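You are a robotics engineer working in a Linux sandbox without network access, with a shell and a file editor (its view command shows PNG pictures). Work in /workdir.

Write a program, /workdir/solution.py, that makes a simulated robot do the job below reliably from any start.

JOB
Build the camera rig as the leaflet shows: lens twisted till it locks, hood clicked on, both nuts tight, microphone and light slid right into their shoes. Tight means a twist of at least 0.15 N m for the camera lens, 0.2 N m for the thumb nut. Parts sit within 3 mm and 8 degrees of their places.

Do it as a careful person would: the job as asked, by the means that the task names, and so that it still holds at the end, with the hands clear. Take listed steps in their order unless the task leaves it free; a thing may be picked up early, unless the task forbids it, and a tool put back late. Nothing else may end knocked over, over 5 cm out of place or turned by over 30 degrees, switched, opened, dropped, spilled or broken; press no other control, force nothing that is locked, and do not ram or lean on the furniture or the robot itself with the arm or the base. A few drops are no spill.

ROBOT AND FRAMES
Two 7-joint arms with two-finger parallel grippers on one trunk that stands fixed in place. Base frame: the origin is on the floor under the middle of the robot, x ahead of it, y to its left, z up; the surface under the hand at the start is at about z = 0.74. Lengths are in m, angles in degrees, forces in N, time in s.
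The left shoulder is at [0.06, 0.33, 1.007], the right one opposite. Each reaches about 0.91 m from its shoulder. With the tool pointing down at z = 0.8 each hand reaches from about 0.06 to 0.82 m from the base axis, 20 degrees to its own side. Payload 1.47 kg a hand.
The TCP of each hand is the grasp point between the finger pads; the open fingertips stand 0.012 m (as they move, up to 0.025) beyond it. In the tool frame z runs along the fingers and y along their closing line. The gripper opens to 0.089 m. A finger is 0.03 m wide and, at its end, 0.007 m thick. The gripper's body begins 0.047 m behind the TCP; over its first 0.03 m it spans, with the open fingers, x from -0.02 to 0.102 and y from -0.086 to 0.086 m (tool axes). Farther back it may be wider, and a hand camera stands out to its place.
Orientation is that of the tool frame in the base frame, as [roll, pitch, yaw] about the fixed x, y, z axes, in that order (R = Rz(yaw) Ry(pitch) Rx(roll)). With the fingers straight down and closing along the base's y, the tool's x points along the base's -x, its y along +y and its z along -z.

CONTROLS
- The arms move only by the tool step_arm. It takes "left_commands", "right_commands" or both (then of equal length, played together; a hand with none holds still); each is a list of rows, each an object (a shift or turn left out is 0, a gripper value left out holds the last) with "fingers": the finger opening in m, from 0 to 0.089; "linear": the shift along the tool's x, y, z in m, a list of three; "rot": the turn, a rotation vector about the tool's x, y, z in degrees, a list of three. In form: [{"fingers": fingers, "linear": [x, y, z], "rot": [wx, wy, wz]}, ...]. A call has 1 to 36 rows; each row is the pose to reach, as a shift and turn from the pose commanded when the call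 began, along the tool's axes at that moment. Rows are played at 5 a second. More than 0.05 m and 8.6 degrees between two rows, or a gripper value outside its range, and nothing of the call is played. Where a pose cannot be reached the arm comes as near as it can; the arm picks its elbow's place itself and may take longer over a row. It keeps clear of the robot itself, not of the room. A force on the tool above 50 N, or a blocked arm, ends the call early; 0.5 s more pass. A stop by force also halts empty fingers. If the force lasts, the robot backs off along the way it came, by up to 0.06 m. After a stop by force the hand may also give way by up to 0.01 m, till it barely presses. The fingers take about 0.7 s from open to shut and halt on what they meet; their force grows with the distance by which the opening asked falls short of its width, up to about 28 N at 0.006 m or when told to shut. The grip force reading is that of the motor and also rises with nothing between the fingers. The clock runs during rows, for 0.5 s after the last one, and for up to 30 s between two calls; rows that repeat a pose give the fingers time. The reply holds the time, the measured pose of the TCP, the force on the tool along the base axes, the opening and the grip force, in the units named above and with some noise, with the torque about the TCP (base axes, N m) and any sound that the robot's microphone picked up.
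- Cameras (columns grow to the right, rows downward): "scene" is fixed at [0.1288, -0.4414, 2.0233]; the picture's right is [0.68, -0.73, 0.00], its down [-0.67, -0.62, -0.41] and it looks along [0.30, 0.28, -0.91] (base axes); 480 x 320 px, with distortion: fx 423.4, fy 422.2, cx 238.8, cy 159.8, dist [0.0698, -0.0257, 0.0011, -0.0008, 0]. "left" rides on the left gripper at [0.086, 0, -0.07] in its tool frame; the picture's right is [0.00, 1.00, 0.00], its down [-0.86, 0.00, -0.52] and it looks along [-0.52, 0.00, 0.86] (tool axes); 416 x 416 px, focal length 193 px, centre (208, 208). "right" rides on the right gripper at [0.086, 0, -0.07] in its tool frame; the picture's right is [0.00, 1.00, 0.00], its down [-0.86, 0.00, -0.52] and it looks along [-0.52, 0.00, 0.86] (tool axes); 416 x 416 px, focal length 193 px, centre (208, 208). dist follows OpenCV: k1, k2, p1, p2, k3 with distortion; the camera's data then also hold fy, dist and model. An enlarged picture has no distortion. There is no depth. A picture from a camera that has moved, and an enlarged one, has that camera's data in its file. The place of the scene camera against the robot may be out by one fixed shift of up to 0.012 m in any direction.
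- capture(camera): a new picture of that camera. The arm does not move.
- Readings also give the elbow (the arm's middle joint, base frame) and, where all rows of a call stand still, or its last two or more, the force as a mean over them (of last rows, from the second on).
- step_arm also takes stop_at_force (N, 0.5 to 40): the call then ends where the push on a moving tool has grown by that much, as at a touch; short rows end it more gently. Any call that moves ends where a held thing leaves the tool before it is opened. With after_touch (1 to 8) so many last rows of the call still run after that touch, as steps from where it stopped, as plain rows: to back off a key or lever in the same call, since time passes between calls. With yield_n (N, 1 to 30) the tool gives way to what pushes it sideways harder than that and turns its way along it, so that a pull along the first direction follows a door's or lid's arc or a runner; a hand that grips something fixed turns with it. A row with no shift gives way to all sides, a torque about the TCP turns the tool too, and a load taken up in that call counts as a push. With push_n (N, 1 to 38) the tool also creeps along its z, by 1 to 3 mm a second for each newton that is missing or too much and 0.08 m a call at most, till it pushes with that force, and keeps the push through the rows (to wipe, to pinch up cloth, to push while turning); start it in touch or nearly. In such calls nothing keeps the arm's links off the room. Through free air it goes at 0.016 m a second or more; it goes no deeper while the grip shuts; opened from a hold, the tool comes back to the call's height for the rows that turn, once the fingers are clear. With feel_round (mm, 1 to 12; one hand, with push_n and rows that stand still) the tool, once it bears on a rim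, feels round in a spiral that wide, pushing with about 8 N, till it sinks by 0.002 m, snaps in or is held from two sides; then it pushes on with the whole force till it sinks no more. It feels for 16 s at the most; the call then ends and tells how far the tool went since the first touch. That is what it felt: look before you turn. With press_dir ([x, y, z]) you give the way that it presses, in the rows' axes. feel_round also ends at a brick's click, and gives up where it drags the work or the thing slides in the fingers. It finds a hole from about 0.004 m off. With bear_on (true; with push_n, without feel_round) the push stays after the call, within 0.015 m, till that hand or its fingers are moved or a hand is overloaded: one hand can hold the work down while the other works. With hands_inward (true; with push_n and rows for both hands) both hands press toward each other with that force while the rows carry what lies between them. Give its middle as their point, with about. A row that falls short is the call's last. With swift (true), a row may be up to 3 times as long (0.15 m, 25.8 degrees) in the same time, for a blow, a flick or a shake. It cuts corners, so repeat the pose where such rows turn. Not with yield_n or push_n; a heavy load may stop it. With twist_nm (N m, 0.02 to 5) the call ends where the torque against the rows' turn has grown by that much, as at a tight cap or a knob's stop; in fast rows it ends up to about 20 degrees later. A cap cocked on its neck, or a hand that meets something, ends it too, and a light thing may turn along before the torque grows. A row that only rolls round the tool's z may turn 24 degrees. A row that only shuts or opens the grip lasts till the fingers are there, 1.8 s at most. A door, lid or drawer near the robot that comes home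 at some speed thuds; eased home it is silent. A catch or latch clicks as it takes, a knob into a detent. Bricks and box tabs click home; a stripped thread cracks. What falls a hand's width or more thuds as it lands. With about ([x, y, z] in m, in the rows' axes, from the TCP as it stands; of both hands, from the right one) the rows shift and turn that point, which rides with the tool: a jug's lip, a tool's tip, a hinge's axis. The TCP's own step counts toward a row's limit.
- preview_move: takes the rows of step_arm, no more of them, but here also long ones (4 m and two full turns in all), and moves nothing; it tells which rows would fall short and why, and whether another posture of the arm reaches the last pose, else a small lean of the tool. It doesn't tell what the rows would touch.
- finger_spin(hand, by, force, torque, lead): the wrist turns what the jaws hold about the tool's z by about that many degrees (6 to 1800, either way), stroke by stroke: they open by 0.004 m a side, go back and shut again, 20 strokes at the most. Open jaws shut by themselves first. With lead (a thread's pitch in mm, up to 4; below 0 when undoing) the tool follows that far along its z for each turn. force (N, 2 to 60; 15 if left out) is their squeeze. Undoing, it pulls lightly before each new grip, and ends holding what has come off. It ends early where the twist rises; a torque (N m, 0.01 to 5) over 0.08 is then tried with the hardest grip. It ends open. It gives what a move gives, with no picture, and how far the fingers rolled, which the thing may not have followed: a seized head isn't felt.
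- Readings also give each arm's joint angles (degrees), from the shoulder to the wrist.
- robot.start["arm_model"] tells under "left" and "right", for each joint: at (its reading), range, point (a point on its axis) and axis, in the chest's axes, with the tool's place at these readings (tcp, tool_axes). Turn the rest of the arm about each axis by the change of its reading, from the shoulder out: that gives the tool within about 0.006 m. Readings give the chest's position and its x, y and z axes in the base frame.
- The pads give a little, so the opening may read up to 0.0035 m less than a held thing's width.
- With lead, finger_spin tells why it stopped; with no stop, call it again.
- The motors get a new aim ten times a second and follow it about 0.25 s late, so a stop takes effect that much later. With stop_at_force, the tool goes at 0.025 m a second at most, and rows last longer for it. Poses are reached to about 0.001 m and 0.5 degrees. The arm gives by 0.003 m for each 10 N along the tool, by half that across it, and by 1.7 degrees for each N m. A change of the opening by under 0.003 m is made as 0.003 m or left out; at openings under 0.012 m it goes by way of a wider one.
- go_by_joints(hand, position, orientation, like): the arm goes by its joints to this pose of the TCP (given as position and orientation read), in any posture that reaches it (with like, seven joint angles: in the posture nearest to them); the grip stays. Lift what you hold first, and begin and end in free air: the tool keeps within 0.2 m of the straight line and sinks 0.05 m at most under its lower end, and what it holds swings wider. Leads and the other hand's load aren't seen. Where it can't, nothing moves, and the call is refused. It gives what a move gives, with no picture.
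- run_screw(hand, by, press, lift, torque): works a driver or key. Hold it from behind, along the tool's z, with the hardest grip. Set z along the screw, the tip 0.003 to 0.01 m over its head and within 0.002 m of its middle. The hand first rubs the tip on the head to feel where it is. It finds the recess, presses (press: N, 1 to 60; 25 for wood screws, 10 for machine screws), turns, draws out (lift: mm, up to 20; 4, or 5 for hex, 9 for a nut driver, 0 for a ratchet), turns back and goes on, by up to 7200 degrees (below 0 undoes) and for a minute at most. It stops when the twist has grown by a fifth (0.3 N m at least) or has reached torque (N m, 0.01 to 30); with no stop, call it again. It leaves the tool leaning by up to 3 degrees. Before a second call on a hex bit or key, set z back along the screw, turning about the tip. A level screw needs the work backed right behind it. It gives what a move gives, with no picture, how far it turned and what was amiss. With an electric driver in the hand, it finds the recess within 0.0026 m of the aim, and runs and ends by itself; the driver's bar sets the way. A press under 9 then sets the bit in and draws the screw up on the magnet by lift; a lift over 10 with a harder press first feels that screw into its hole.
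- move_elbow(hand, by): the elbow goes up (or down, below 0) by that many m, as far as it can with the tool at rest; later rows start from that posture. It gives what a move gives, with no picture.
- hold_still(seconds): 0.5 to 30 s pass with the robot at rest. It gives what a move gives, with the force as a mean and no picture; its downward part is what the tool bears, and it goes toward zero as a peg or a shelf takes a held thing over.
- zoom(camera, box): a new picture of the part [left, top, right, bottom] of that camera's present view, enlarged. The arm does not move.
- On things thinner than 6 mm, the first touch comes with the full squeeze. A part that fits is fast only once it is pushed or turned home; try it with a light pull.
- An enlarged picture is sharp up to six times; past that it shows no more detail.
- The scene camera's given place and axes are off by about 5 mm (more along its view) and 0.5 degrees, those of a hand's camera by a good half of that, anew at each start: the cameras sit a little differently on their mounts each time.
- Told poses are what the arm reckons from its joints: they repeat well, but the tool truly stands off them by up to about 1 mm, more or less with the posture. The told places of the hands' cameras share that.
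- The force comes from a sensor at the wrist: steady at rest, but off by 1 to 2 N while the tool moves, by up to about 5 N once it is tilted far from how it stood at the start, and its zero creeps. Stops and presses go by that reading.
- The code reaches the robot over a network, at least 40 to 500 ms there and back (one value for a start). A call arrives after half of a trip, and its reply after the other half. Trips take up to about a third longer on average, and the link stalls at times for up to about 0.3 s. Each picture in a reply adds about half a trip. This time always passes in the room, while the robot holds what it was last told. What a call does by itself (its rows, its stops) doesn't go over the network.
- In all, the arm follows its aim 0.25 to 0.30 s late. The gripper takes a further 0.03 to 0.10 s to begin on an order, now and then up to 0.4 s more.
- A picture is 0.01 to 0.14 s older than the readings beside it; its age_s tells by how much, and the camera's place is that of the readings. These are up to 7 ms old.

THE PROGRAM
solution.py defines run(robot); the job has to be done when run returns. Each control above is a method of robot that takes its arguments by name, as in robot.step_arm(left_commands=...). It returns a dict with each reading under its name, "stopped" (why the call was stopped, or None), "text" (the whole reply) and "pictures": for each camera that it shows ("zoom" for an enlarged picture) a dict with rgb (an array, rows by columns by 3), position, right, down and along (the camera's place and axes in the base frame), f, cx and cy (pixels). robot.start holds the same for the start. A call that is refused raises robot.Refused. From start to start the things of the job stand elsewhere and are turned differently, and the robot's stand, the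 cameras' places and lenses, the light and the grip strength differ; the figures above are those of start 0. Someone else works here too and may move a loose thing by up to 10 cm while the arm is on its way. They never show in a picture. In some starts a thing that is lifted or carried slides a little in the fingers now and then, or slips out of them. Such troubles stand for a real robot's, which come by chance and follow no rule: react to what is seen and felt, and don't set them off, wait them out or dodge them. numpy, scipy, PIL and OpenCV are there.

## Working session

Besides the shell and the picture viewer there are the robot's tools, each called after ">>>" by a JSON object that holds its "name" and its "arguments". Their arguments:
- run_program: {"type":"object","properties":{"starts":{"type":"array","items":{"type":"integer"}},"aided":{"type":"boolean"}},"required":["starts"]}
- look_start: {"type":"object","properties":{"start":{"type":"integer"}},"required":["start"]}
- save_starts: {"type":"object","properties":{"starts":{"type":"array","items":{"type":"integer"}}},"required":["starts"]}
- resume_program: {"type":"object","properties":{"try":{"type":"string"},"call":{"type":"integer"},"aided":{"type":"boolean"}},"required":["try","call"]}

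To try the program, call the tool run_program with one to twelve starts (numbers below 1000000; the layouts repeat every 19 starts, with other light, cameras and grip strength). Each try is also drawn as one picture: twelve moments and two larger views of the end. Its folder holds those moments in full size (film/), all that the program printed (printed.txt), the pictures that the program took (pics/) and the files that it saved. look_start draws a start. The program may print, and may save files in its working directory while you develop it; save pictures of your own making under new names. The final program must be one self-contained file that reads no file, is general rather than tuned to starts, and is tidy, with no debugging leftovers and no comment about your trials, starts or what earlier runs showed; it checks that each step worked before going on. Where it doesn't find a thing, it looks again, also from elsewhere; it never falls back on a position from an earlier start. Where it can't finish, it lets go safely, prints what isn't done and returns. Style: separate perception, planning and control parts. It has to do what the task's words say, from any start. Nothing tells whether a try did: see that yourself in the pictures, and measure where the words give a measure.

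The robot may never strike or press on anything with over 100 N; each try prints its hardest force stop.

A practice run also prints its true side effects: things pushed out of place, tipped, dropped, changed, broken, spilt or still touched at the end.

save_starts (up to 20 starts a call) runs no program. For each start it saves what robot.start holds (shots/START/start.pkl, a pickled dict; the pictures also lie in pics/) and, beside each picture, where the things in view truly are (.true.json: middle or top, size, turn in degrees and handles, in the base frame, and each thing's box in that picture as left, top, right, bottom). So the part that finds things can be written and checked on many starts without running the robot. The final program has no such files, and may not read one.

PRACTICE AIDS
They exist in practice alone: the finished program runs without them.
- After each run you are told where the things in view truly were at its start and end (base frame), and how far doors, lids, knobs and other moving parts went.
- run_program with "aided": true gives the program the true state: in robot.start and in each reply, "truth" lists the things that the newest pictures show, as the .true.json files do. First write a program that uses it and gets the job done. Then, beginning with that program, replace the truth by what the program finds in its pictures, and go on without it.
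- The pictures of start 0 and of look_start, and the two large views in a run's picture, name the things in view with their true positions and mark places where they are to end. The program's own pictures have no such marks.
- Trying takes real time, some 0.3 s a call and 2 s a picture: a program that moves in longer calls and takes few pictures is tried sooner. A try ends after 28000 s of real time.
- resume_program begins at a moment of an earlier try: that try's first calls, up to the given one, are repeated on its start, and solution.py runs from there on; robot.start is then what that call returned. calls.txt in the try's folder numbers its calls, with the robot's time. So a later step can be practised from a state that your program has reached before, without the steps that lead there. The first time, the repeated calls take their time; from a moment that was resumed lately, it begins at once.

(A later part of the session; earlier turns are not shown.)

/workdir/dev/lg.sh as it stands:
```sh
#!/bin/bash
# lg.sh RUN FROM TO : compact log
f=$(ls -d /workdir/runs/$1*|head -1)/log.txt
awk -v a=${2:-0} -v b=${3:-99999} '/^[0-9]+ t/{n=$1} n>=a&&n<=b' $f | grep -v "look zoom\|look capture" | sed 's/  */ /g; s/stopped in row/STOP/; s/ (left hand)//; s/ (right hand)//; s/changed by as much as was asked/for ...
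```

```bash
cd /workdir && cat src/80_job.py
```

```text
# ======================================================================================
# Control: joining parts
# ======================================================================================

class Fitter(Handler):
    """Joins a part to the rig, in one of the ways that the leaflet shows, and checks the joint."""

    LENS_TWIST, NUT_TWIST = 0.28, 0.35
    SPIRAL = [(0.62 * MM * np.sqrt(k) * np.cos(2.4 * k), 0.62 * MM * np.sqrt(k) * np.sin(2.4 * k)) for k in (0, *range(2, 36))]
    CAMERA_HOLDS = tuple(Pinch((x, 19, 22), EZ, 44, (14, 8)) for x in (-45, 45))

    def __init__(self, robot):
        super().__init__(robot)
        self.watching = False
        self.asides = itertools.cycle((0, 0, 0.0012, 0, -0.0012))

    # ---- lining up

    def views_of(self, thing, hand):
        """Pictures of a part and its seat by the hand at work, and by the other one if it is watching."""
        area = np.vstack([thing.surroundings(), apply(thing.goal(), thing.kind.cloud), thing.host.cloud()])
        views = [self.eyes.look(h, area) for h in ((hand, hand.other) if self.watching else (hand,))]
        if not self.eyes.locate_rig(views):
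            self.world.base.lose()
            raise Trouble("the base does not show where it was")
        return views

    def sight(self, thing):
        """Measures a held part and the rig in the same pictures."""
        self.check_load(thing.carrier)
        if not self.eyes.locate_held(self.views_of(thing, thing.carrier), thing):
            raise Trouble(f"the {thing.name} does not show in the fingers")

    def sight_seated(self, thing, hand):
        """Measures a part that was left on the rig; one that has not entered its host counts as loose."""
        if not self.eyes.locate_seated(self.views_of(thing, hand), thing):
            thing.lose()
            raise Trouble(f"the {thing.name} does not show in its place")
        if not thing.has_entered():
            thing.put(thing.pose)
            raise Trouble(f"the {thing.name} is not in its place")

    def post_watch(self, thing, busy):
        """Brings the free hand's camera to a place from which it sees the work from another side."""
        reach = self.planner.lookout(thing.carrier.other, thing, busy)
        if reach:
            self.enter(reach, 1, alone=False)
        self.watching = reach is not None

    def retake(self, thing):
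        """Takes hold of a part whose joint is not finished; gives the hand's reach."""
        reach = self.planner.regrasp(thing)
        if not reach:
            raise Trouble(f"the {thing.name} can't be taken where it is")
        self.enter(reach, 1)
        self.sight_seated(thing, reach.hand)
        where = thing.pose @ reach.twin
        self.arms.glide(reach.hand, [where @ reach.grasp.tool @ shift(z=-back) for back in (0.085, 0.04)], stride=0.01)
        self.close_in(reach.hand, where @ reach.grasp.tool)
        self.grip(thing, reach.hand, reach.grasp)
        thing.take(reach.hand, where)
        return reach

    @contextlib.contextmanager
    def lined_up(self, thing):
        """Brings a part just before its seat, or takes it where it is if it has entered that already.

        Gives the hand and its poses for moves in the seat's frame. After trouble, the hand takes the part
        back the way it came, or leaves it there if it is caught.
        """
        site, fresh, self.watching = rig_site(thing), not thing.fitted, False
        place = self.bring(thing, site) if fresh else self.retake(thing)
        hand, way = place.hand, site.way

        def tool(move):
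            return thing.goal() @ move @ place.twin @ inverse(thing.local)

        if fresh:
            self.carry(place, [tool(move) for move in way])
            self.post_watch(thing, [tool(way[1]), tool(way[-1]), tool(way[-1]) @ shift(z=-0.06), place.poses[0]])
            self.sight(thing)
            self.arms.glide(hand, [tool(way[0])], stride=0.01)
        free = hand.force
        try:
            if fresh:
                self.arms.touch(hand, tool(way[1]), 4)
                self.sight(thing)
                self.arms.settle(hand, tool(way[1]))
            yield hand, tool
        except FAULTS as trouble:
            if thing.carrier is not hand:
                self.withdraw(hand)
            elif any(self.arms.touch(hand, tool(move), 4) for move in way[1::-1]) and thing.has_entered():
                self.arms.relax(hand, free)
                self.let_go(thing, hand, thing.host)
            elif isinstance(trouble, WrongEnd):
                thing.put(thing.pose @ thing.kind.end_over, hand)
            raise
        self.confirm(thing, hand)

    @contextlib.contextmanager
    def steadied(self, hand, thing, pinches, busy):
        """Has a hand hold a fitted part still while the other hand works at the busy poses."""
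        reach = self.planner.steadying(hand, thing, pinches, busy)
        if not reach:
            raise Trouble(f"the {thing.name} can't be held still")
        self.enter(reach, 1, alone=False)
        self.close_in(hand, reach.poses[-1])
        self.grip(thing, hand, reach.grasp)
        self.watching = True
        try:
            yield
        finally:
            self.watching = False
            self.withdraw(hand)
            self.rise(hand)

    # ---- pushing and checking

    def slide_home(self, thing, hand, target, force=5):
        """Moves a part straight into a loose seat till it bears there; on the rim, it feels for the way in."""
        direction, free = -thing.goal()[:3, :3] @ unit(thing.entry), hand.force
        for search in (3, 3, 5, None):
            short = (target - hand.pose)[:3, 3] @ direction
            touched = self.arms.touch(hand, moved(hand.aim, (max(short, 0) + 0.007) * direction), force)
            self.check_load(hand)
            short = (target - hand.pose)[:3, 3] @ direction
            if -0.004 < short < 0.002 and (touched or (free - hand.force) @ direction > 1.5):
                return
            if short < 0 or not search:
                break
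            self.arms.press(hand, direction, 8, feel_round=search)
            self.arms.relax(hand, free)
        raise Trouble(f"the {thing.name} did not go into its place")

    def taps(self, thing, hand, tool, start, enough, force):
        """Eases a part in where a firm push would shift the rig: after each tap on the rim it tries beside that.

        Yields whenever the part seems to be in: near enough its seat, or clearly deeper than on the rim.
        """
        outside, tried, step = tool(shift(z=start)), [], 0.0022
        if thing.has_entered():
            yield
        for aside in self.SPIRAL:
            if tried and tried[-1][0] - tried[0][0] > step:
                aside = tried.pop(0)[1]
            self.arms.glide(hand, [outside], stride=0.003)
            self.arms.settle(hand, tool(shift(*aside, start)))
            outside = hand.aim
            self.arms.touch(hand, moved(outside, -0.014 * thing.goal()[:3, 2]), force, 0.001)
            self.check_load(hand)
            level = thing.misfit()[0]
            if level < enough or tried and level < tried[-1][0] - step:
                yield
            else:
                tried = sorted(tried + [(level, aside)])
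        raise Trouble(f"the {thing.name} did not go into its place")

    def shove(self, hand, direction, free, limit, step, steps):
        """Pushes step by step, giving way sideways, till a catch is heard or the push reaches a limit."""
        catches = self.arms.catches
        for _ in range(steps):
            load = hand.force - free
            if self.arms.catches > catches or -load @ direction > limit:
                break
            self.arms.nudge(hand, step * direction + 0.2 * MM * (load - (load @ direction) * direction))

    def holds_fast(self, hand, direction, free):
        """Tries a joint with a light pull."""
        start = hand.aim
        for _ in range(3):
            self.arms.nudge(hand, 0.002 * direction)
            if (free - hand.force) @ direction > 2:
                self.arms.nudge(hand, (start - hand.aim)[:3, 3])
                return True
        return False

    def confirm(self, thing, hand):
        """Checks in pictures that a part sits in its place."""
        self.sight_seated(thing, hand)
        if not thing.is_home():
            raise Trouble(f"the {thing.name} is not all the way in")
        thing.local, thing.done = thing.seat, True

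    # ---- the kinds of joint

    def drop_in(self, thing):
        """Lowers a part into its brackets or over the posts."""
        with self.lined_up(thing) as (hand, tool):
            free = hand.force
            self.slide_home(thing, hand, tool(np.eye(4)))
            self.arms.relax(hand, free * (1, 1, 0))
            self.let_go(thing, hand, thing.host)

    def twist_on(self, lens):
        """Pushes the lens into the mount and turns it clockwise, stroke by stroke, till it is tight."""
        with self.lined_up(lens) as (hand, tool):
            free = hand.force
            for _ in self.taps(lens, hand, tool, 0.008, 0.0022, 2.5):
                centre, axis = lens.pose[:3, 3], lens.pose[:3, 2]
                self.shove(hand, -axis, free, 1.0, 0.0007, 2)
                start = hand.aim
                if self.twist(hand, centre, axis) or self.holds_fast(hand, axis, free):
                    break
            lens.put(lens.goal(), lens.host)
            for _ in range(5):
                self.arms.set_fingers(hand, lens.width + 0.01)
                self.arms.glide(hand, [start], sweep=5)
                self.arms.set_fingers(hand, 0)
                if self.twist(hand, centre, axis):
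                    return self.let_go(lens, hand, lens.host)
            raise Trouble("the lens did not lock")

    def twist(self, hand, centre, axis):
        """One clockwise stroke about an axis, slow where the torque rises; tells whether it came tight."""
        def turn_by(degrees):
            self.arms.play(hand, [turn_about(centre, axis, -degrees) @ hand.aim] * 4)
            return hand.moment(centre, axis)

        slack = turn_by(0)
        stroke = [turn_about(centre, axis, -degrees) @ hand.aim for degrees in range(2, 41, 2)]
        if not self.arms.play(hand, stroke + stroke[-1:] * 2, twist_nm=0.15):
            return False
        return any(turn_by(1.5) - slack > self.LENS_TWIST for _ in range(10))

    def click_on(self, hood):
        """Pushes the hood onto the lens till it clicks, while the other hand holds the camera."""
        with self.lined_up(hood) as (hand, tool):
            with self.steadied(hand.other, self.world.things["camera"], self.CAMERA_HOLDS, [tool(np.eye(4))]):
                if not hood.has_entered():
                    self.sight(hood)
                    self.arms.settle(hand, tool(shift(z=0.009)))
                free, inward, catches = hand.force, -hood.goal()[:3, 2], self.arms.catches
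                self.slide_home(hood, hand, tool(shift(z=0.001)))
                if self.arms.catches == catches:
                    self.shove(hand, inward, free, 32, 0.003, 9)
                self.arms.relax(hand, free)
                if self.arms.catches == catches and not self.holds_fast(hand, -inward, free):
                    raise WrongEnd("the hood does not click with this end")
                self.let_go(hood, hand, hood.host)

    def screw_on(self, nut):
        """Sets a nut on its post's thread and spins it down tight."""
        with self.lined_up(nut) as (hand, tool):
            free = hand.force
            next(self.taps(nut, hand, tool, 0.016, 0.0085, 4))
            self.arms.relax(hand, free, 1.2)
            if nut.misfit()[0] < 0.004 and not self.holds_fast(hand, EZ, free):
                raise WrongEnd(f"the {nut.name} does not take the thread with this end")
            nut.put(nut.goal(), nut.host)
            if not any(self.arms.spin(hand, 900, self.NUT_TWIST, 1.15) for _ in range(5)):
                raise Trouble(f"the {nut.name} did not come tight")
            self.back_off(hand)

    def slide_in(self, thing):
        """Sets a foot on the bar, toe first, and slides it along that into its shoe, up to the stop.

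        It is let go even if it sticks: standing by itself sets it straight for the next try.
        """
        with self.lined_up(thing) as (hand, tool):
            free, along = hand.force, thing.goal()[:3, 1]
            if not thing.has_entered():
                start = shift(next(self.asides), -0.0235, 0) @ turn_about((0, 0.01, 0), EX, -1)
                self.arms.settle(hand, tool(raised(start, 0.004)))
                if not self.arms.touch(hand, tool(raised(start, -0.005)), 2, 0.002):
                    raise Trouble(f"the {thing.name} did not meet the bar")
                self.arms.nudge(hand, -0.0006 * EZ)
            self.arms.touch(hand, moved(hand.aim, (thing.misfit()[0] + 0.0055) * along), 5, 0.002)
            self.shove(hand, along, free, 4.5, 0.0015, 16)
            self.arms.relax(hand, free)
            self.check_load(hand)
            self.let_go(thing, hand, thing.host)

    def slot_in(self, thing):
        """Lays the filter against the light's face and slides it down that into the slot."""
        with self.lined_up(thing) as (hand, tool):
            if not thing.has_entered():
                self.arms.touch(hand, tool(shift(0, -0.003, 0.0375)), 4, 0.002)
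                self.arms.touch(hand, tool(shift(0, 0.002, 0.0375)), 1.5, 0.001)
            self.slide_home(thing, hand, tool(np.eye(4)), 4)
            self.let_go(thing, hand, thing.host)


# ======================================================================================
# The job
# ======================================================================================

class Builder(Fitter):
    """Works through the leaflet; after trouble it goes on with the first step that is not done."""

    TRIES = 7

    def __init__(self, robot):
        super().__init__(robot)
        self.base_site, self.way_made, self.failures = None, False, collections.Counter()
        self.leaflet = [(self.world.things[name], join) for name, join in [
            ("battery", self.drop_in), ("camera", self.drop_in), ("lens", self.twist_on), ("hood", self.click_on),
            ("left grip", self.drop_in), ("right grip", self.drop_in), ("bar", self.drop_in),
            ("left nut", self.screw_on), ("right nut", self.screw_on),
            ("microphone", self.slide_in), ("light", self.slide_in), ("filter", self.slot_in)]]

    def next_step(self):
        """The thing to deal with next and how; None when all parts are on."""
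        base = self.world.base
        if self.base_site:
            return base, self.place_base
        if self.world.things["camera"].done and not self.way_made:
            return base, self.make_way
        return next(((thing, join) for thing, join in self.leaflet if not thing.done), None)

    def place_base(self, base):
        """Brings the base to where the arms can build on it; it is lifted only to be turned."""
        distance, angle = difference(base.pose, self.base_site.seat)
        if distance > 0.008 and not base.carrier:
            self.slide_to(base, table_site(moved(base.pose, (self.base_site.seat - base.pose)[:3, 3])))
        if angle > 20 or base.carrier:
            self.set_down(base, self.base_site)
        self.base_site = None

    def make_way(self, _):
        """Sets aside the parts that would hinder the work, or that the growing rig would hem in."""
        for listing in (self.planner.in_the_way, self.planner.hemmed_in):
            for thing in listing():
                any(self.attempt(thing, self.set_aside) for _ in range(2))
        self.way_made = True

    def attempt(self, thing, step):
        """Tries a step once, with the hands free of other things; tells whether it worked."""
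        try:
            for load in map(self.world.load, self.world.hands):
                if load and (load is not thing or self.failures[thing] % 3 == 2):
                    self.set_aside(load)
            for needed in (self.world.base, thing):
                self.find(needed)
            step(thing)
            return True
        except FAULTS as trouble:
            print(f"{thing.name}: {trouble}")
            self.recover()
            return False

    def recover(self):
        """Gets the hands into free air after trouble, and shuns the pose at which it came."""
        if self.last_reach:
            self.planner.shunned.append((self.last_reach.hand, self.last_reach.poses[-1]))
        for hand in self.world.hands:
            with contextlib.suppress(Trouble):
                self.check_load(hand)
            with contextlib.suppress(Trouble):
                if not self.world.load(hand) and hand.pose[2, 3] < GATE_Z - 0.1:
                    self.withdraw(hand)
                self.rise(hand)

    def build(self):
        self.survey()
        self.base_site = self.planner.base_site()
        while step := self.next_step() or self.inspect():
            self.work(*step)

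    def inspect(self):
        """Looks the finished rig over; gives the step that has to be done again, if any."""
        self.eyes.review(self.scan(self.world.base.middle()))
        self.failures.update(thing for thing, _ in self.leaflet if not thing.done)
        return self.next_step()

    def work(self, thing, step):
        self.world.pair_up()
        if self.failures[thing] >= self.TRIES:
            raise Trouble(f"giving up on the {thing.name}")
        if not self.attempt(thing, step):
            self.failures[thing] += 1

    def leave(self):
        """Sets down what is still held and takes the hands away."""
        for hand, way in itertools.product(self.world.hands, (self.set_aside, self.set_aside, self.put_down)):
            try:
                if self.world.load(hand):
                    way(self.world.load(hand))
            except FAULTS:
                self.recover()
        for hand in self.world.hands:
            with contextlib.suppress(Trouble):
                self.make_room(hand)


def run(robot):
    builder = Builder(robot)
    try:
        builder.build()
    except FAULTS as trouble:
        print(trouble)
    builder.leave()
    undone = [thing.name for thing, _ in builder.leaflet if not thing.done]
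    print("Not done: " + ", ".join(undone) if undone else "The rig is built.")
```

```bash
cd /workdir && ls runs/047_start60 runs/047_start60/ov | tail -30; ls runs/047_start60/pics | tail -12; ls runs/047_start64/pics | tail -12; cat dev/mo.py; W=200 dev/lg.sh 047_start64 | tail -30
```

```text
452_locate_seated_left_nut.jpg
457_locate_right_nut.jpg
459_locate_right_nut.jpg
463_locate_held_right_nut.jpg
469_locate_held_right_nut.jpg
473_locate_held_right_nut.jpg
487_locate_seated_right_nut.jpg
493_locate_microphone.jpg
495_locate_microphone.jpg
499_locate_held_microphone.jpg
521_locate_microphone.jpg
523_locate_microphone.jpg
529_locate_held_microphone.jpg
533_locate_held_microphone.jpg
539_locate_held_microphone.jpg
547_locate_held_microphone.jpg
551_locate_held_microphone.jpg
576_locate_seated_microphone.jpg
582_locate_light.jpg
584_locate_light.jpg
588_locate_held_light.jpg
607_locate_light.jpg
609_locate_light.jpg
613_locate_held_light.jpg
619_locate_held_light.jpg
623_locate_held_light.jpg
639_locate_seated_light.jpg
644_locate_filter.jpg
646_locate_filter.jpg
650_locate_held_filter.jpg
711_zoom.json
711_zoom.png
718_zoom.json
718_zoom.png
720_zoom.json
720_zoom.png
722_zoom.json
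722_zoom.png
724_zoom.json
724_zoom.png
726_zoom.json
726_zoom.png
727_right.json
727_right.png
730_zoom.json
730_zoom.png
732_zoom.json
732_zoom.png
734_zoom.json
734_zoom.png
736_zoom.json
736_zoom.png
738_zoom.json
738_zoom.png
import sys,glob,cv2,numpy as np
# montage: run prefix, then call numbers or patterns
d=sorted(glob.glob('/workdir/runs/%s*'%sys.argv[1]))[0]
fs=[]
for p in sys.argv[2:]:
    f=sorted(glob.glob(d+'/ov/%s*'%p)) if not p.startswith(('film','pics')) else sorted(glob.glob(d+'/'+p+'*.png'))
    fs+=f[-1:]
ims=[]
for f in fs:
    im=cv2.imread(f); s=480/im.shape[0]; im=cv2.resize(im,None,fx=s,fy=s,interpolation=cv2.INTER_AREA)
    cv2.putText(im,f.split('/')[-1][:-4],(4,14),0,0.45,(0,255,255),1); ims.append(im)
rows=[];cur=[]
for im in ims:
    if sum(i.shape[1] for i in cur)+im.shape[1]>1450 and cur: rows.append(cur);cur=[]
    cur.append(im)
rows.append(cur)
W=max(sum(i.shape[1] for i in r) for r in rows)
out=np.vstack([np.pad(np.hstack(r),((0,0),(0,W-sum(i.shape[1] for i in r)),(0,0))) for r in rows])
cv2.imwrite('/workdir/pics/m.png',out)
 truly filter [([0.594, -0.282, 0.749], -56.0, 89), ([0.594, -0.282, 0.749], -56.0, 89)]
 find filter 0.27 (array([ 568.41, -298.19, 741.4 ]), 123, np.float64(0.0))
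 find filter 0.19 (array([ 566.62, -296.23, 751.36]), 128, np.float64(0.2))
 find filter 0.01 (array([ 626.09, -180.51, 865.6 ]), -93, np.float64(1.0))
671 t1611 cpu27.0 scan>travel>swing go_by_joints r [ 395. -174.6 999.7] F[ 0.8 -0.3 -0.2] g88.0 
673 t1613 scan>travel>swing go_by_joints r [ 575.1 -175.4 999.3] F[ 0.8 -0.5 -0.2] g88.0 
675 t1615 scan>travel>swing go_by_joints r [ 485.4 -284.8 998.8] F[ 0.9 -0.5 -0.2] g88.0 
677 t1617 scan>travel>swing go_by_joints r [ 574.1 -394.3 999.3] F[ 1.2 -0.3 -0.5] g88.0 
679 t1620 scan>travel>swing go_by_joints r [ 395.7 -395. 999.5] F[ 0.7 -0.5 0.1] g88.0 
 locate_rig base moved 0.9 mm 0.7 deg [0.72] err[-0.6 -0.7 0.6] 
 review battery 101 0.89[0. 0.4 0.4]; light 1091 0.72[-0.3 0.7 0.6]
 truly filter [([0.594, -0.282, 0.749], -56.0, 89), ([0.594, -0.282, 0.749], -56.0, 89)]
 find filter 0.30 (array([ 569.14, -299.03, 742.34]), 123, np.float64(0.0))
 find filter 0.13 (array([ 607.11, -300.94, 746.98]), -126, np.float64(0.8))
 find filter 0.00 (array([ 625.03, -178.17, 875.95]), -90, np.float64(1.0))
 plan filter None None
## filter: there is no place to set the filter down
 plan filter None None
## filter: there is no place to set the filter down
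 plan filter None None
## filter: there is no place to set the filter down
 plan filter None None
## filter: there is no place to set the filter down
 plan filter None None
## filter: there is no place to set the filter down
 plan filter None None
## filter: there is no place to set the filter down
## GAVE UP giving up on the filter
681 t1652 cpu94.0 park>travel>swing go_by_joints r [ 330.5 -420.2 1100.5] F[ 0.4 -0.1 0.2] g88.0 
## real 2151 cpu 428
```

```bash
cd /workdir && python3 - <<'E'
import cv2,numpy as np
a=[cv2.imread(f'runs/047_start60/pics/{k}_zoom.png') for k in (720,722,724)]
b=[cv2.imread(f'runs/047_start64/pics/{k}_zoom.png') for k in (732,734,736)]
r=[np.hstack([cv2.resize(i,(480,480)) for i in x]) for x in (a,b)]
cv2.imwrite('pics/m.png',np.vstack(r))
E
```

```text
(no output)
```

View /workdir/pics/m.png

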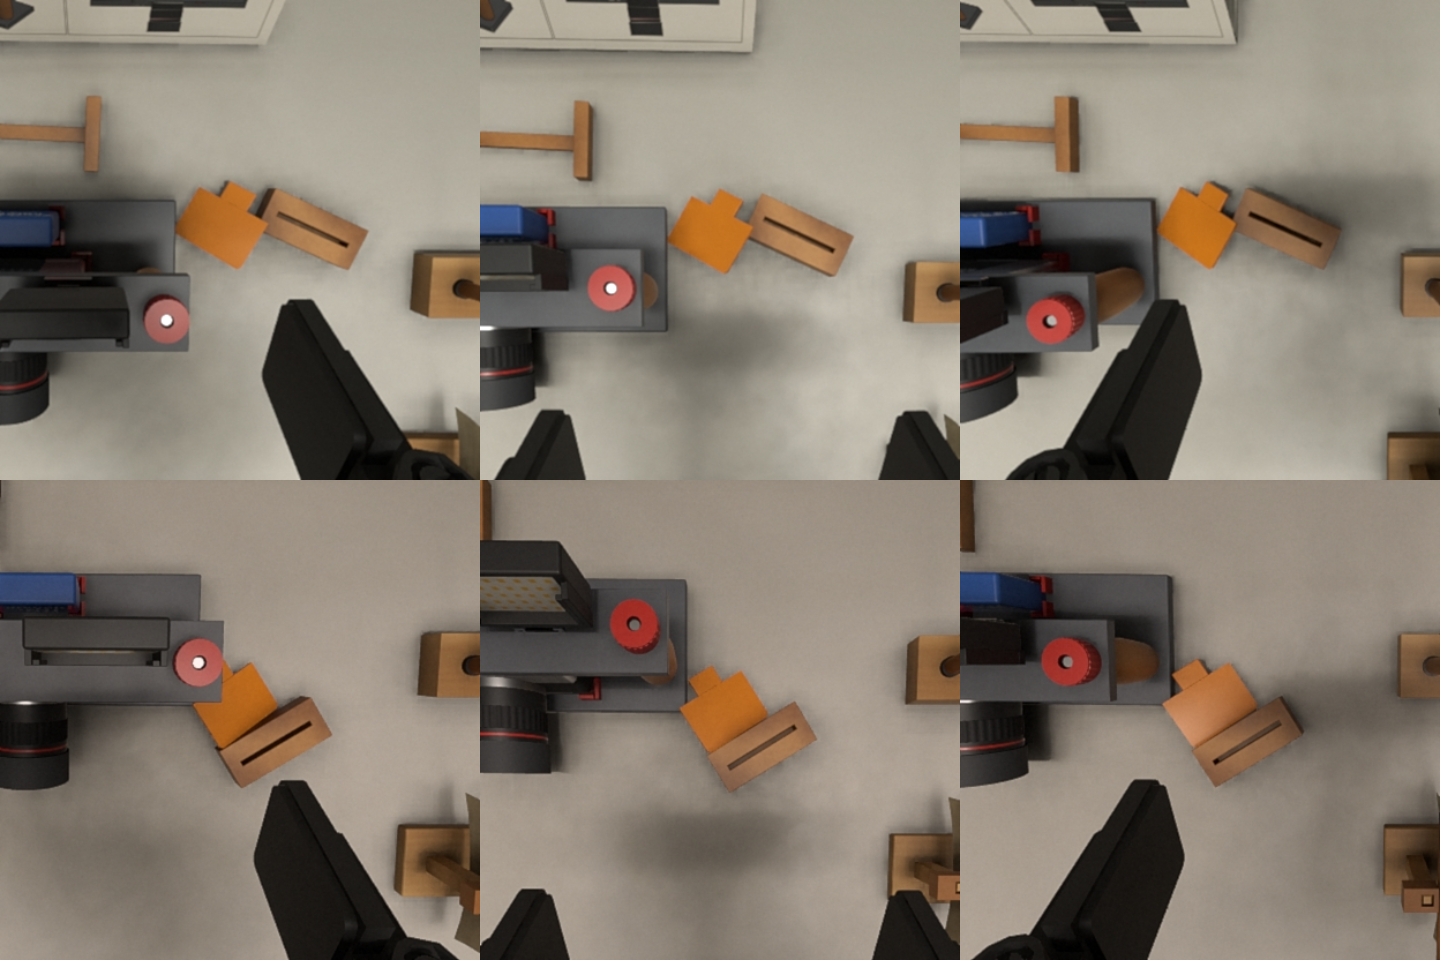

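```bash
cd /workdir && cat build.py && python3 build.py && wc -l solution.py && grep -n "truth\|open(\|pickle" solution.py | head
```

```text
import sys,glob
def build(extra=None,out='solution.py',upto='99'):
    s=''.join(open(f).read() for f in sorted(glob.glob('/workdir/src/*.py')) if f.split('/')[-1][:2]<=upto)
    for e in extra or []: s+='\n'+open(e).read()
    open('/workdir/'+out,'w').write(s.rstrip()+'\n')
if __name__=='__main__':
    build(sys.argv[1:])
    build(out='lib.py')
2783 solution.py
```

>>> {"name": "run_program", "arguments": {"starts": [100,101,102,103]}}

```text
start 100: the program ran to its end; ended at 1355 s after 596 calls; force stops 0; side effects: none; picture: runs/048_start100/film.png
truly, at the start (base frame, m): rig base middle [0.714, -0.074, 0.793], turned -87.0 degrees; video camera middle [0.522, -0.031, 0.765], turned -98.0 degrees; battery pack middle [0.834, -0.331, 0.765], turned -103.0 degrees; top bar middle [0.835, -0.111, 0.762], turned -93.0 degrees; wooden grip middle [0.612, -0.132, 0.777], turned 6.0 degrees; wooden grip middle [0.619, -0.016, 0.777], turned 92.0 degrees; shotgun microphone middle [0.503, 0.097, 0.758], turned -43.0 degrees; video light middle [0.591, -0.329, 0.77], turned 14.0 degrees; amber filter middle [0.704, -0.303, 0.774], turned -111.0 degrees; camera lens middle [0.546, -0.141, 0.764], turned -92.0 degrees; lens hood middle [0.522, -0.255, 0.751], turned 164.0 degrees; thumb nut middle [0.585, 0.077, 0.747], turned 48.0 degrees; thumb nut middle [0.58, 0.186, 0.747], turned 171.0 degrees; large sail middle [0.555, -0.458, 0.784], turned -90.0 degrees; large sail middle [0.555, -0.513, 0.784], turned -90.0 degrees; filter block middle [0.703, -0.303, 0.749], turned -111.0 degrees
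truly, at the end (base frame, m): rig base middle [0.705, -0.053, 0.793], turned -87.0 degrees; video camera middle [0.685, -0.054, 0.787], turned -87.0 degrees; battery pack middle [0.737, -0.051, 0.778], turned -87.0 degrees; top bar middle [0.688, -0.054, 0.835], turned -87.0 degrees; wooden grip middle [0.683, 0.054, 0.79], turned 8.0 degrees; wooden grip middle [0.694, -0.161, 0.79], turned 35.0 degrees; shotgun microphone middle [0.693, -0.006, 0.854], turned -87.0 degrees; video light middle [0.701, -0.102, 0.866], turned -87.0 degrees; amber filter middle [0.696, -0.103, 0.883], turned -87.0 degrees; camera lens middle [0.641, -0.057, 0.786], turned 93.0 degrees; lens hood middle [0.612, -0.058, 0.786], turned 93.0 degrees; thumb nut middle [0.694, -0.161, 0.843], turned 29.0 degrees; thumb nut middle [0.682, 0.054, 0.843], turned 98.0 degrees; large sail middle [0.555, -0.458, 0.784], turned -90.0 degrees; large sail middle [0.555, -0.513, 0.784], turned -90.0 degrees; large sail middle [0.555, -0.568, 0.784], turned -90.0 degrees
left nut: the left nut is not where it was
The rig is built.

start 101: the program ran to its end; ended at 1377 s after 571 calls; force stops 0; side effects: none; picture: runs/048_start101/film.png
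truly, at the start (base frame, m): rig base middle [0.681, -0.04, 0.793], turned -92.0 degrees; video camera middle [0.512, 0.036, 0.765], turned 153.0 degrees; battery pack middle [0.412, -0.228, 0.765], turned -108.0 degrees; top bar middle [0.795, -0.034, 0.762], turned -95.0 degrees; wooden grip middle [0.584, -0.059, 0.777], turned 115.0 degrees; wooden grip middle [0.778, 0.135, 0.777], turned -164.0 degrees; shotgun microphone middle [0.432, 0.177, 0.758], turned -78.0 degrees; video light middle [0.585, -0.301, 0.77], turned -65.0 degrees; amber filter middle [0.696, -0.315, 0.774], turned -102.0 degrees; camera lens middle [0.49, -0.084, 0.764], turned -87.0 degrees; lens hood middle [0.562, -0.17, 0.751], turned -38.0 degrees; thumb nut middle [0.679, 0.182, 0.747], turned -78.0 degrees; thumb nut middle [0.544, 0.15, 0.747], turned 52.0 degrees; large sail middle [0.505, -0.408, 0.784], turned -90.0 degrees; large sail middle [0.505, -0.463, 0.784], turned -90.0 degrees; long mast middle [0.67, -0.415, 0.813], turned -90.0 degrees
truly, at the end (base frame, m): rig base middle [0.686, -0.042, 0.793], turned -93.0 degrees; video camera middle [0.665, -0.041, 0.787], turned -94.0 degrees; battery pack middle [0.718, -0.044, 0.778], turned -93.0 degrees; top bar middle [0.669, -0.042, 0.835], turned -93.0 degrees; wooden grip middle [0.662, -0.15, 0.79], turned 113.0 degrees; wooden grip middle [0.675, 0.067, 0.79], turned -168.0 degrees; shotgun microphone middle [0.679, 0.005, 0.854], turned -93.0 degrees; video light middle [0.676, -0.09, 0.866], turned -94.0 degrees; amber filter middle [0.67, -0.089, 0.883], turned -94.0 degrees; camera lens middle [0.621, -0.038, 0.786], turned 86.0 degrees; lens hood middle [0.593, -0.036, 0.786], turned -94.0 degrees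; thumb nut middle [0.675, 0.067, 0.843], turned -104.0 degrees; thumb nut middle [0.662, -0.149, 0.843], turned 27.0 degrees; large sail middle [0.505, -0.408, 0.784], turned -90.0 degrees; large sail middle [0.505, -0.463, 0.784], turned -90.0 degrees; large sail middle [0.505, -0.518, 0.784], turned -90.0 degrees
The rig is built.

start 102: the program ran to its end; ended at 1348 s after 531 calls; force stops 0; side effects: none; picture: runs/048_start102/film.png
truly, at the start (base frame, m): rig base middle [0.638, -0.124, 0.793], turned -90.0 degrees; video camera middle [0.404, -0.023, 0.765], turned -117.0 degrees; battery pack middle [0.523, -0.116, 0.765], turned 146.0 degrees; top bar middle [0.745, -0.01, 0.762], turned -92.0 degrees; wooden grip middle [0.4, 0.144, 0.777], turned -146.0 degrees; wooden grip middle [0.574, 0.108, 0.777], turned 152.0 degrees; shotgun microphone middle [0.397, 0.086, 0.758], turned 97.0 degrees; video light middle [0.479, -0.316, 0.77], turned -80.0 degrees; amber filter middle [0.559, -0.316, 0.774], turned -58.0 degrees; camera lens middle [0.437, -0.139, 0.764], turned 157.0 degrees; lens hood middle [0.39, -0.346, 0.751], turned 59.0 degrees; thumb nut middle [0.518, 0.05, 0.747], turned 87.0 degrees; thumb nut middle [0.499, 0.152, 0.747], turned -71.0 degrees; filter block middle [0.558, -0.317, 0.749], turned -58.0 degrees; large sail middle [0.455, -0.458, 0.784], turned -90.0 degrees; large sail middle [0.455, -0.513, 0.784], turned -90.0 degrees
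truly, at the end (base frame, m): rig base middle [0.643, -0.126, 0.793], turned -90.0 degrees; video camera middle [0.622, -0.125, 0.787], turned -90.0 degrees; battery pack middle [0.675, -0.126, 0.778], turned 90.0 degrees; top bar middle [0.625, -0.125, 0.835], turned -90.0 degrees; wooden grip middle [0.625, -0.018, 0.79], turned -146.0 degrees; wooden grip middle [0.625, -0.234, 0.79], turned -179.0 degrees; shotgun microphone middle [0.632, -0.077, 0.854], turned -90.0 degrees; video light middle [0.636, -0.173, 0.866], turned -90.0 degrees; amber filter middle [0.63, -0.172, 0.883], turned -90.0 degrees; camera lens middle [0.578, -0.125, 0.786], turned 90.0 degrees; lens hood middle [0.549, -0.125, 0.786], turned -90.0 degrees; thumb nut middle [0.625, -0.234, 0.843], turned 67.0 degrees; thumb nut middle [0.625, -0.018, 0.843], turned -90.0 degrees; large sail middle [0.455, -0.458, 0.784], turned -90.0 degrees; large sail middle [0.455, -0.513, 0.784], turned -90.0 degrees; large sail middle [0.455, -0.568, 0.784], turned -90.0 degrees
camera: the camera is not where it was
The rig is built.

start 103: the program ran to its end; ended at 1612 s after 635 calls; force stops 0; side effects: none; picture: runs/048_start103/film.png
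truly, at the start (base frame, m): rig base middle [0.621, -0.105, 0.793], turned -95.0 degrees; video camera middle [0.438, -0.024, 0.765], turned -4.0 degrees; battery pack middle [0.44, -0.34, 0.765], turned -45.0 degrees; top bar middle [0.739, -0.078, 0.762], turned -91.0 degrees; wooden grip middle [0.663, 0.106, 0.777], turned -86.0 degrees; wooden grip middle [0.562, 0.17, 0.777], turned -131.0 degrees; shotgun microphone middle [0.404, 0.062, 0.758], turned 85.0 degrees; video light middle [0.515, -0.375, 0.77], turned 97.0 degrees; amber filter middle [0.676, -0.369, 0.774], turned -121.0 degrees; camera lens middle [0.494, -0.135, 0.764], turned -159.0 degrees; lens hood middle [0.408, -0.216, 0.751], turned -83.0 degrees; thumb nut middle [0.496, 0.057, 0.747], turned -144.0 degrees; thumb nut middle [0.469, 0.137, 0.747], turned -91.0 degrees; large sail middle [0.455, -0.458, 0.784], turned -90.0 degrees; large sail middle [0.455, -0.513, 0.784], turned -90.0 degrees; long mast middle [0.62, -0.465, 0.813], turned -90.0 degrees
truly, at the end (base frame, m): rig base middle [0.625, -0.104, 0.793], turned -91.0 degrees; video camera middle [0.604, -0.103, 0.787], turned -91.0 degrees; battery pack middle [0.657, -0.105, 0.778], turned -91.0 degrees; top bar middle [0.607, -0.103, 0.835], turned -91.0 degrees; wooden grip middle [0.605, -0.211, 0.79], turned -177.0 degrees; wooden grip middle [0.61, 0.005, 0.79], turned -97.0 degrees; shotgun microphone middle [0.616, -0.055, 0.854], turned -91.0 degrees; video light middle [0.616, -0.151, 0.866], turned -91.0 degrees; amber filter middle [0.61, -0.151, 0.883], turned -91.0 degrees; camera lens middle [0.56, -0.102, 0.786], turned -91.0 degrees; lens hood middle [0.532, -0.101, 0.786], turned -91.0 degrees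; thumb nut middle [0.605, -0.211, 0.843], turned 162.0 degrees; thumb nut middle [0.61, 0.005, 0.843], turned -121.0 degrees; large sail middle [0.455, -0.458, 0.784], turned -90.0 degrees; large sail middle [0.455, -0.513, 0.784], turned -90.0 degrees; large sail middle [0.455, -0.568, 0.784], turned -90.0 degrees
hood: the hood is not where it was
left grip: it slipped
left grip: the left grip did not go into its place
microphone: the microphone is not in its place
The rig is built.
```

View /workdir/runs/048_start103/film.png

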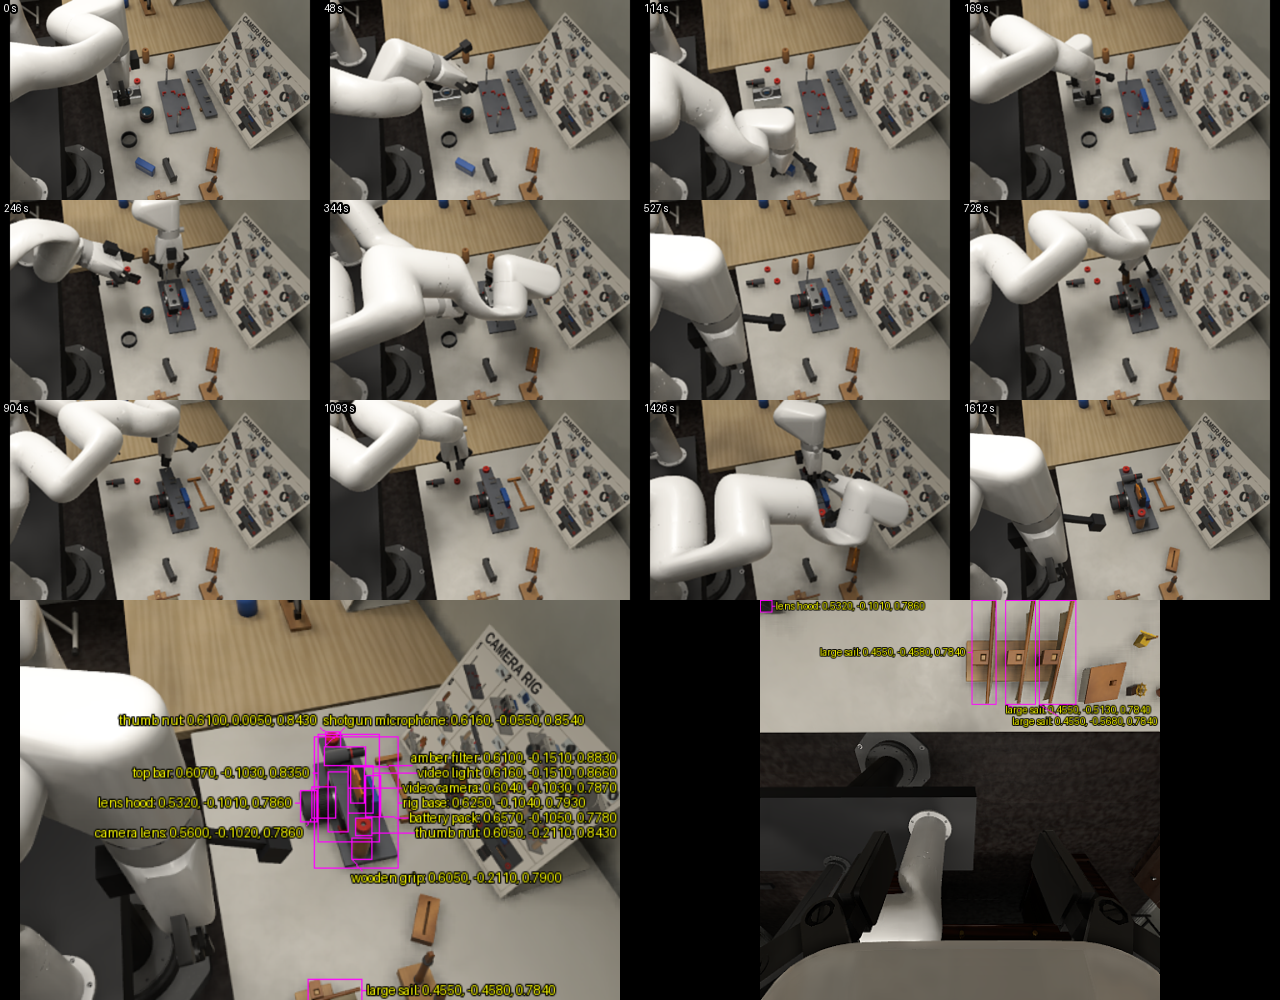

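```bash
cd /workdir && cp solution.py dev/solution_048.py && cat src/60_arms.py && cat dev/x7.py && cat dev/tp.py
```

```text
# ======================================================================================
# Control: the arms
# ======================================================================================

class Arms:
    """The robot's calls, in poses of the base frame; every reply updates the hands and counts the catches heard."""

    def __init__(self, robot, hands):
        self.robot, self.hands, self.catches = robot, hands, 0
        self.read(robot.start)
        for hand in hands:
            hand.aim = hand.pose

    def read(self, reading):
        self.reading = reading
        for hand in self.hands:
            rotation = Rotation.from_euler("xyz", reading[hand.name + "_orientation"], degrees=True)
            hand.pose = pose(rotation.as_matrix(), reading[hand.name + "_position"])
            hand.joints = np.array(reading[hand.name + "_joint angles"], float)
            hand.gap = float(np.clip(reading[hand.name + "_finger_gap"], 0, 0.089))
            hand.force = np.array(reading.get(hand.name + "_mean force", reading[hand.name + "_force"]))
            hand.torque = np.array(reading[hand.name + "_ft_torque"])
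        self.catches += any(line.startswith("heard") and ("snap" in line or "click" in line)
                            for line in reading["text"].split("\n"))

    def call(self, control, **arguments):
        try:
            self.read(getattr(self.robot, control)(**arguments))
        except self.robot.Refused as refusal:
            raise Refusal(f"{control} was refused: {refusal}") from refusal
        stopped = self.reading["stopped"]
        for words, meaning in (("passed its limit", "a hand ran into something"), ("left the tool", "it slipped")):
            if words in (stopped or ""):
                for hand in self.hands:
                    hand.aim = hand.pose
                raise Trouble(meaning)
        return stopped

    @staticmethod
    def rows(hand, poses):
        return [{"linear": step[:3, 3].tolist(), "rot": rotation_vector(step).tolist()}
                for step in (inverse(hand.aim) @ p for p in poses)]

    def can_follow(self, hand, poses):
        """Whether the arm, from its present posture, reaches all along a way."""
        with contextlib.suppress(self.robot.Refused):
            reply = self.robot.preview_move(**{hand.name + "_commands": self.rows(hand, poses)})
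            return "every row is in reach" in reply["text"]
        return False

    def play(self, hand, poses, fingers=None, **options):
        """Plays one row for each pose; gives why the call stopped, or None."""
        start, rows = hand.aim, self.rows(hand, poses)
        if fingers is not None:
            rows[0]["fingers"] = float(fingers)
        stopped = self.call("step_arm", **{hand.name + "_commands": rows}, **options)
        if stopped and "row's line" in stopped:
            line = [blend(a, b, s) for a, b in zip([start] + poses, poses) for s in np.linspace(0, 1, 9)]
            hand.aim = min(line, key=lambda p: np.dot(difference(p, hand.pose), (1, MM)))
        elif stopped or "push_n" in options or "out of reach" in self.reading["text"]:
            hand.aim = hand.pose
        else:
            hand.aim = poses[-1]
        return stopped

    def follow(self, hand, poses, stride=0.025, sweep=6.0, fingers=None, **options):
        """Goes along straight lines through the poses, by so many metres and degrees a row at most."""
        rows = []
        for a, b in zip([hand.aim] + poses, poses):
            n = int(max(np.array(difference(a, b)) / (stride, sweep))) + 1
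            rows += [blend(a, b, (k + 1) / n) for k in range(n)]
        rows.append(rows[-1])
        for k in range(0, len(rows), 34):
            stopped = self.play(hand, rows[k:k + 34], fingers, **options)
            if stopped:
                return stopped
        return None

    def glide(self, hand, poses, **options):
        """A move through free air, which has to arrive."""
        stopped = self.follow(hand, poses, **options)
        if not stopped and np.any(np.greater(difference(hand.pose, poses[-1]), (2 * MM, 1))):
            hand.aim = hand.pose
            stopped = self.follow(hand, poses[-1:], **options)
        distance, angle = difference(hand.pose, poses[-1])
        if stopped or distance > 4 * MM or angle > 3:
            hand.aim = hand.pose
            raise Trouble(f"the {hand.name} hand did not get to its pose ({stopped or 'it fell short'})")

    def settle(self, hand, target):
        """Goes to a pose close by as exactly as the arm can."""
        aim = target
        for _ in range(3):
            self.play(hand, [aim] * 2)
            distance, angle = difference(hand.pose, target)
            if distance < 0.5 * MM and angle < 0.3:
                return
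            aim = aim @ blend(np.eye(4), inverse(hand.pose) @ target, 0.7)

    def touch(self, hand, target, force, stride=0.004, **options):
        """Goes toward a pose till the push has grown by the force; tells whether it touched."""
        return bool(self.follow(hand, [target], stride, stop_at_force=force, **options))

    def swing(self, hand, target, joints):
        """Goes to a pose by the joints, into the posture given."""
        angles = Rotation.from_matrix(target[:3, :3]).as_euler("xyz", degrees=True)
        stopped = self.call("go_by_joints", hand=hand.name, position=target[:3, 3].tolist(),
                            orientation=angles.tolist(), like=joints.tolist())
        arrived = not stopped and difference(hand.pose, target)[0] < 4 * MM
        hand.aim = target if arrived else hand.pose
        if not arrived:
            raise Trouble(f"the {hand.name} arm did not get to its pose ({stopped or 'it fell short'})")

    def set_fingers(self, hand, gap):
        self.play(hand, [hand.aim], gap)

    def press(self, hand, direction, force, **options):
        """Presses along a direction of the base frame, standing still."""
        way = hand.aim[:3, :3].T @ direction
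        return self.play(hand, [hand.aim] * 5, push_n=force, press_dir=way.tolist(), **options)

    def nudge(self, hand, step):
        """Shifts the aim by a short step and reads the force at rest."""
        aim = moved(hand.aim, step)
        self.play(hand, [blend(hand.aim, aim, 0.5)] + [aim] * 4)

    def relax(self, hand, free, limit=2.5):
        """Gives way till the force is as it was in free air, so that the hand won't spring when it lets go."""
        for _ in range(6):
            load = hand.force - free
            if np.linalg.norm(load) < limit:
                break
            self.nudge(hand, 0.45 * MM * load)
        if difference(hand.aim, hand.pose)[0] > 3 * MM:
            hand.aim = hand.pose

    def spin(self, hand, degrees, torque, lead):
        """Turns what the jaws hold about the tool's z, stroke by stroke; tells whether it came tight."""
        stopped = self.call("finger_spin", hand=hand.name, by=degrees, torque=torque, lead=lead)
        hand.aim = hand.pose
        if "nothing" in (stopped or ""):
            raise Trouble("the fingers lost what they were turning")
        return "rose to the torque" in (stopped or "")
# lab 3: flips of mirrored parts in even layouts, drops in the others
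WHO={'battery':0.3,'camera':0.4,'lens':0.5,'right grip':0.4,'bar':0.6,'microphone':0.6,'light':0.6,'filter':0.6}
# drop lab 2: over the table, tipping
DROPPED=set(); DICE=np.random.default_rng(); B=[]
WHO=globals().get('WHO',{'hood':0.5,'left nut':0.7,'microphone':0.8,'light':0.4,'filter':0.9})
_i=Builder.__init__
def ini(self,r):
    _i(self,r); B.append(self); self.who=[k for k,p in WHO.items() if DICE.random()<p]; log('TO DROP',self.who)
Builder.__init__=ini
def drop(hand):
    b=B[0]; t=b.world.load(hand); DROPPED.add(t.name)
    log('DROP',t.name,t.middle()*1000,'in base',apply(inverse(b.world.base.pose),t.middle())*1000)
    b.arms.play(hand,[hand.aim]*2,min(hand.gap+0.014,0.089))
    t.lose(); raise Trouble('it slipped')
_g=Arms.glide
def gl(self,hand,poses,**k):
    f1,f2=sys._getframe(1).f_code.co_name,sys._getframe(2).f_code.co_name
    W=SPY.W; t=W.load(hand)
    if f1=='carry' and f2=='lined_up' and t.name in B[0].who and t.name not in DROPPED:
        ps=in_between([hand.aim]+poses,0.01,4); tree=cKDTree(W.base.cloud()[:,:2]); bare=cKDTree(W.bare)
        ok=[i for i,p in enumerate(ps) if tree.query(apply(p@t.local,t.kind.middle)[:2])[0]>0.03 and bare.query(apply(p@t.local,t.kind.middle)[:2])[0]<0.003 and i>2] or [1]
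        i=DICE.choice(ok[:12]); _g(self,hand,ps[min(1,i):i+1:2][:-1]+[ps[i]],**k)
        if t.name=='left nut':
            self.follow(hand,[raised(hand.aim,0.02)]); self.follow(hand,[turn_about(t.middle(),hand.aim[:3,0],DICE.choice([-50,50]))@hand.aim])
        if t.name=='microphone': self.follow(hand,[turn_about(t.middle(),t.pose[:3,1],DICE.choice([-20,20]))@hand.aim])
        drop(hand)
    return _g(self,hand,poses,**k)
Arms.glide=gl
_w=Builder.work; FLIPPED=set(); MODE=[]
def wk(self,thing,step):
    if not MODE:
        MODE.append(int(round(self.world.things['battery'].middle()[1]*50))%2==0 if False else DICE.random()<0.55); print('MODE','flips' if MODE[0] else self.who)
        if MODE[0]: self.who=[]
    if MODE[0] and thing.name in('hood','left nut') and thing.name not in FLIPPED and thing.known and not thing.carrier:
        FLIPPED.add(thing.name); thing.put(thing.pose@thing.kind.end_over); log('FLIP',thing.name)
    return _w(self,thing,step)
Builder.work=wk
from ds import *
from lay import truth
def world(n):
    st=pickle.load(open(f'/workdir/shots/{n}/start.pkl','rb')); W=World(); tr=truth(n); set_truth(W,tr)
    class R: start=st
    Arms(R,W.hands); Eyes(R,W); P=Planner(W,st)
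    for h in W.hands: h.joints=P.homes[h].joints; h.pose=h.aim=P.homes[h].poses[0]
    cl=np.vstack([t.cloud() for t in W.known()]); foot=cl[:,0].max()+0.02
    y, height = np.meshgrid(np.arange(-0.8, 0.5, 0.012), np.arange(0, 0.28, 0.01))
    pts=[np.column_stack([foot + 0.7 * height.ravel(), y.ravel(), TABLE_Z + height.ravel()])]
    for t in tr:
        if 'sail' in t['name']: pts.append(apply(flat_pose(*t['centre'][:2],t['yaw']),Shape().box((-25,25),(-66,66),(0,75)).cloud))
    W.clutter=np.vstack(pts)
    W.bare=np.mgrid[cl[:,0].min():foot:0.0025,cl[:,1].min():cl[:,1].max():0.0025].reshape(2,-1).T
    return W,P
def desc(r): return 'NONE' if not r else '>'.join('%s%.0f'%(x.hand.name[0],angle_between(x.poses[-1][:3,2],-EZ)) for x in (r[0],r[2]))
if __name__=='__main__':
  for n in map(int,sys.argv[1:]):
    W,P=world(n); out=[]; t00=time.time()
    b=W.base
    out.append('cal%d,%d'%tuple(len(list(P.calibration_tour(h))) for h in W.hands)+' st%d,%d'%tuple(len(list(P.stations(h))) for h in W.hands))
    s=P.base_site()
    if s: out.append('base%s '%((s.seat-b.pose)[:2,3]*1000).round()+desc(P.transfer(b,s))); b.put(s.seat)
    for t in list(W.things.values())[1:]:
        if t.name=='lens':
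            for li in (P.in_the_way,P.hemmed_in):
                for u in li():
                    f=P.stopover(u); out.append('[aside %s %s]'%(u.name,f and desc(f[1])))
                    if f: u.put(f[0].seat); W.pair_up()
        W.pair_up()
        if t.known:
            t0=time.time(); site=rig_site(t)
            r=P.transfer(t,site); x=desc(r)
            if not r:
                f=P.stopover(t,site); x='via(%s)'%(f and desc(f[1]))
            if r and t.name=='hood':
                pl=r[2]; h=pl.hand; h.pose=pl.poses[2]; h.joints=P.postures(h,pl.poses)[-1]; h.gap=0.057
                s=P.steadying(h.other,W.things['camera'],Fitter.CAMERA_HOLDS,[pl.poses[-1]]); x+=' hold%s'%(s and round(angle_between(s.poses[-1][:3,2],-EZ)))
                h.joints=P.homes[h].joints
            dt=time.time()-t0
            out.append('%s %s%s'%(t.name.split()[-1][:4],x,'(%.0fs)'%dt if dt>6 else ''))
        t.put(t.goal(),t.host)
    print(n,'|'.join(out),'%.0fs'%(time.time()-t00),flush=True)
```

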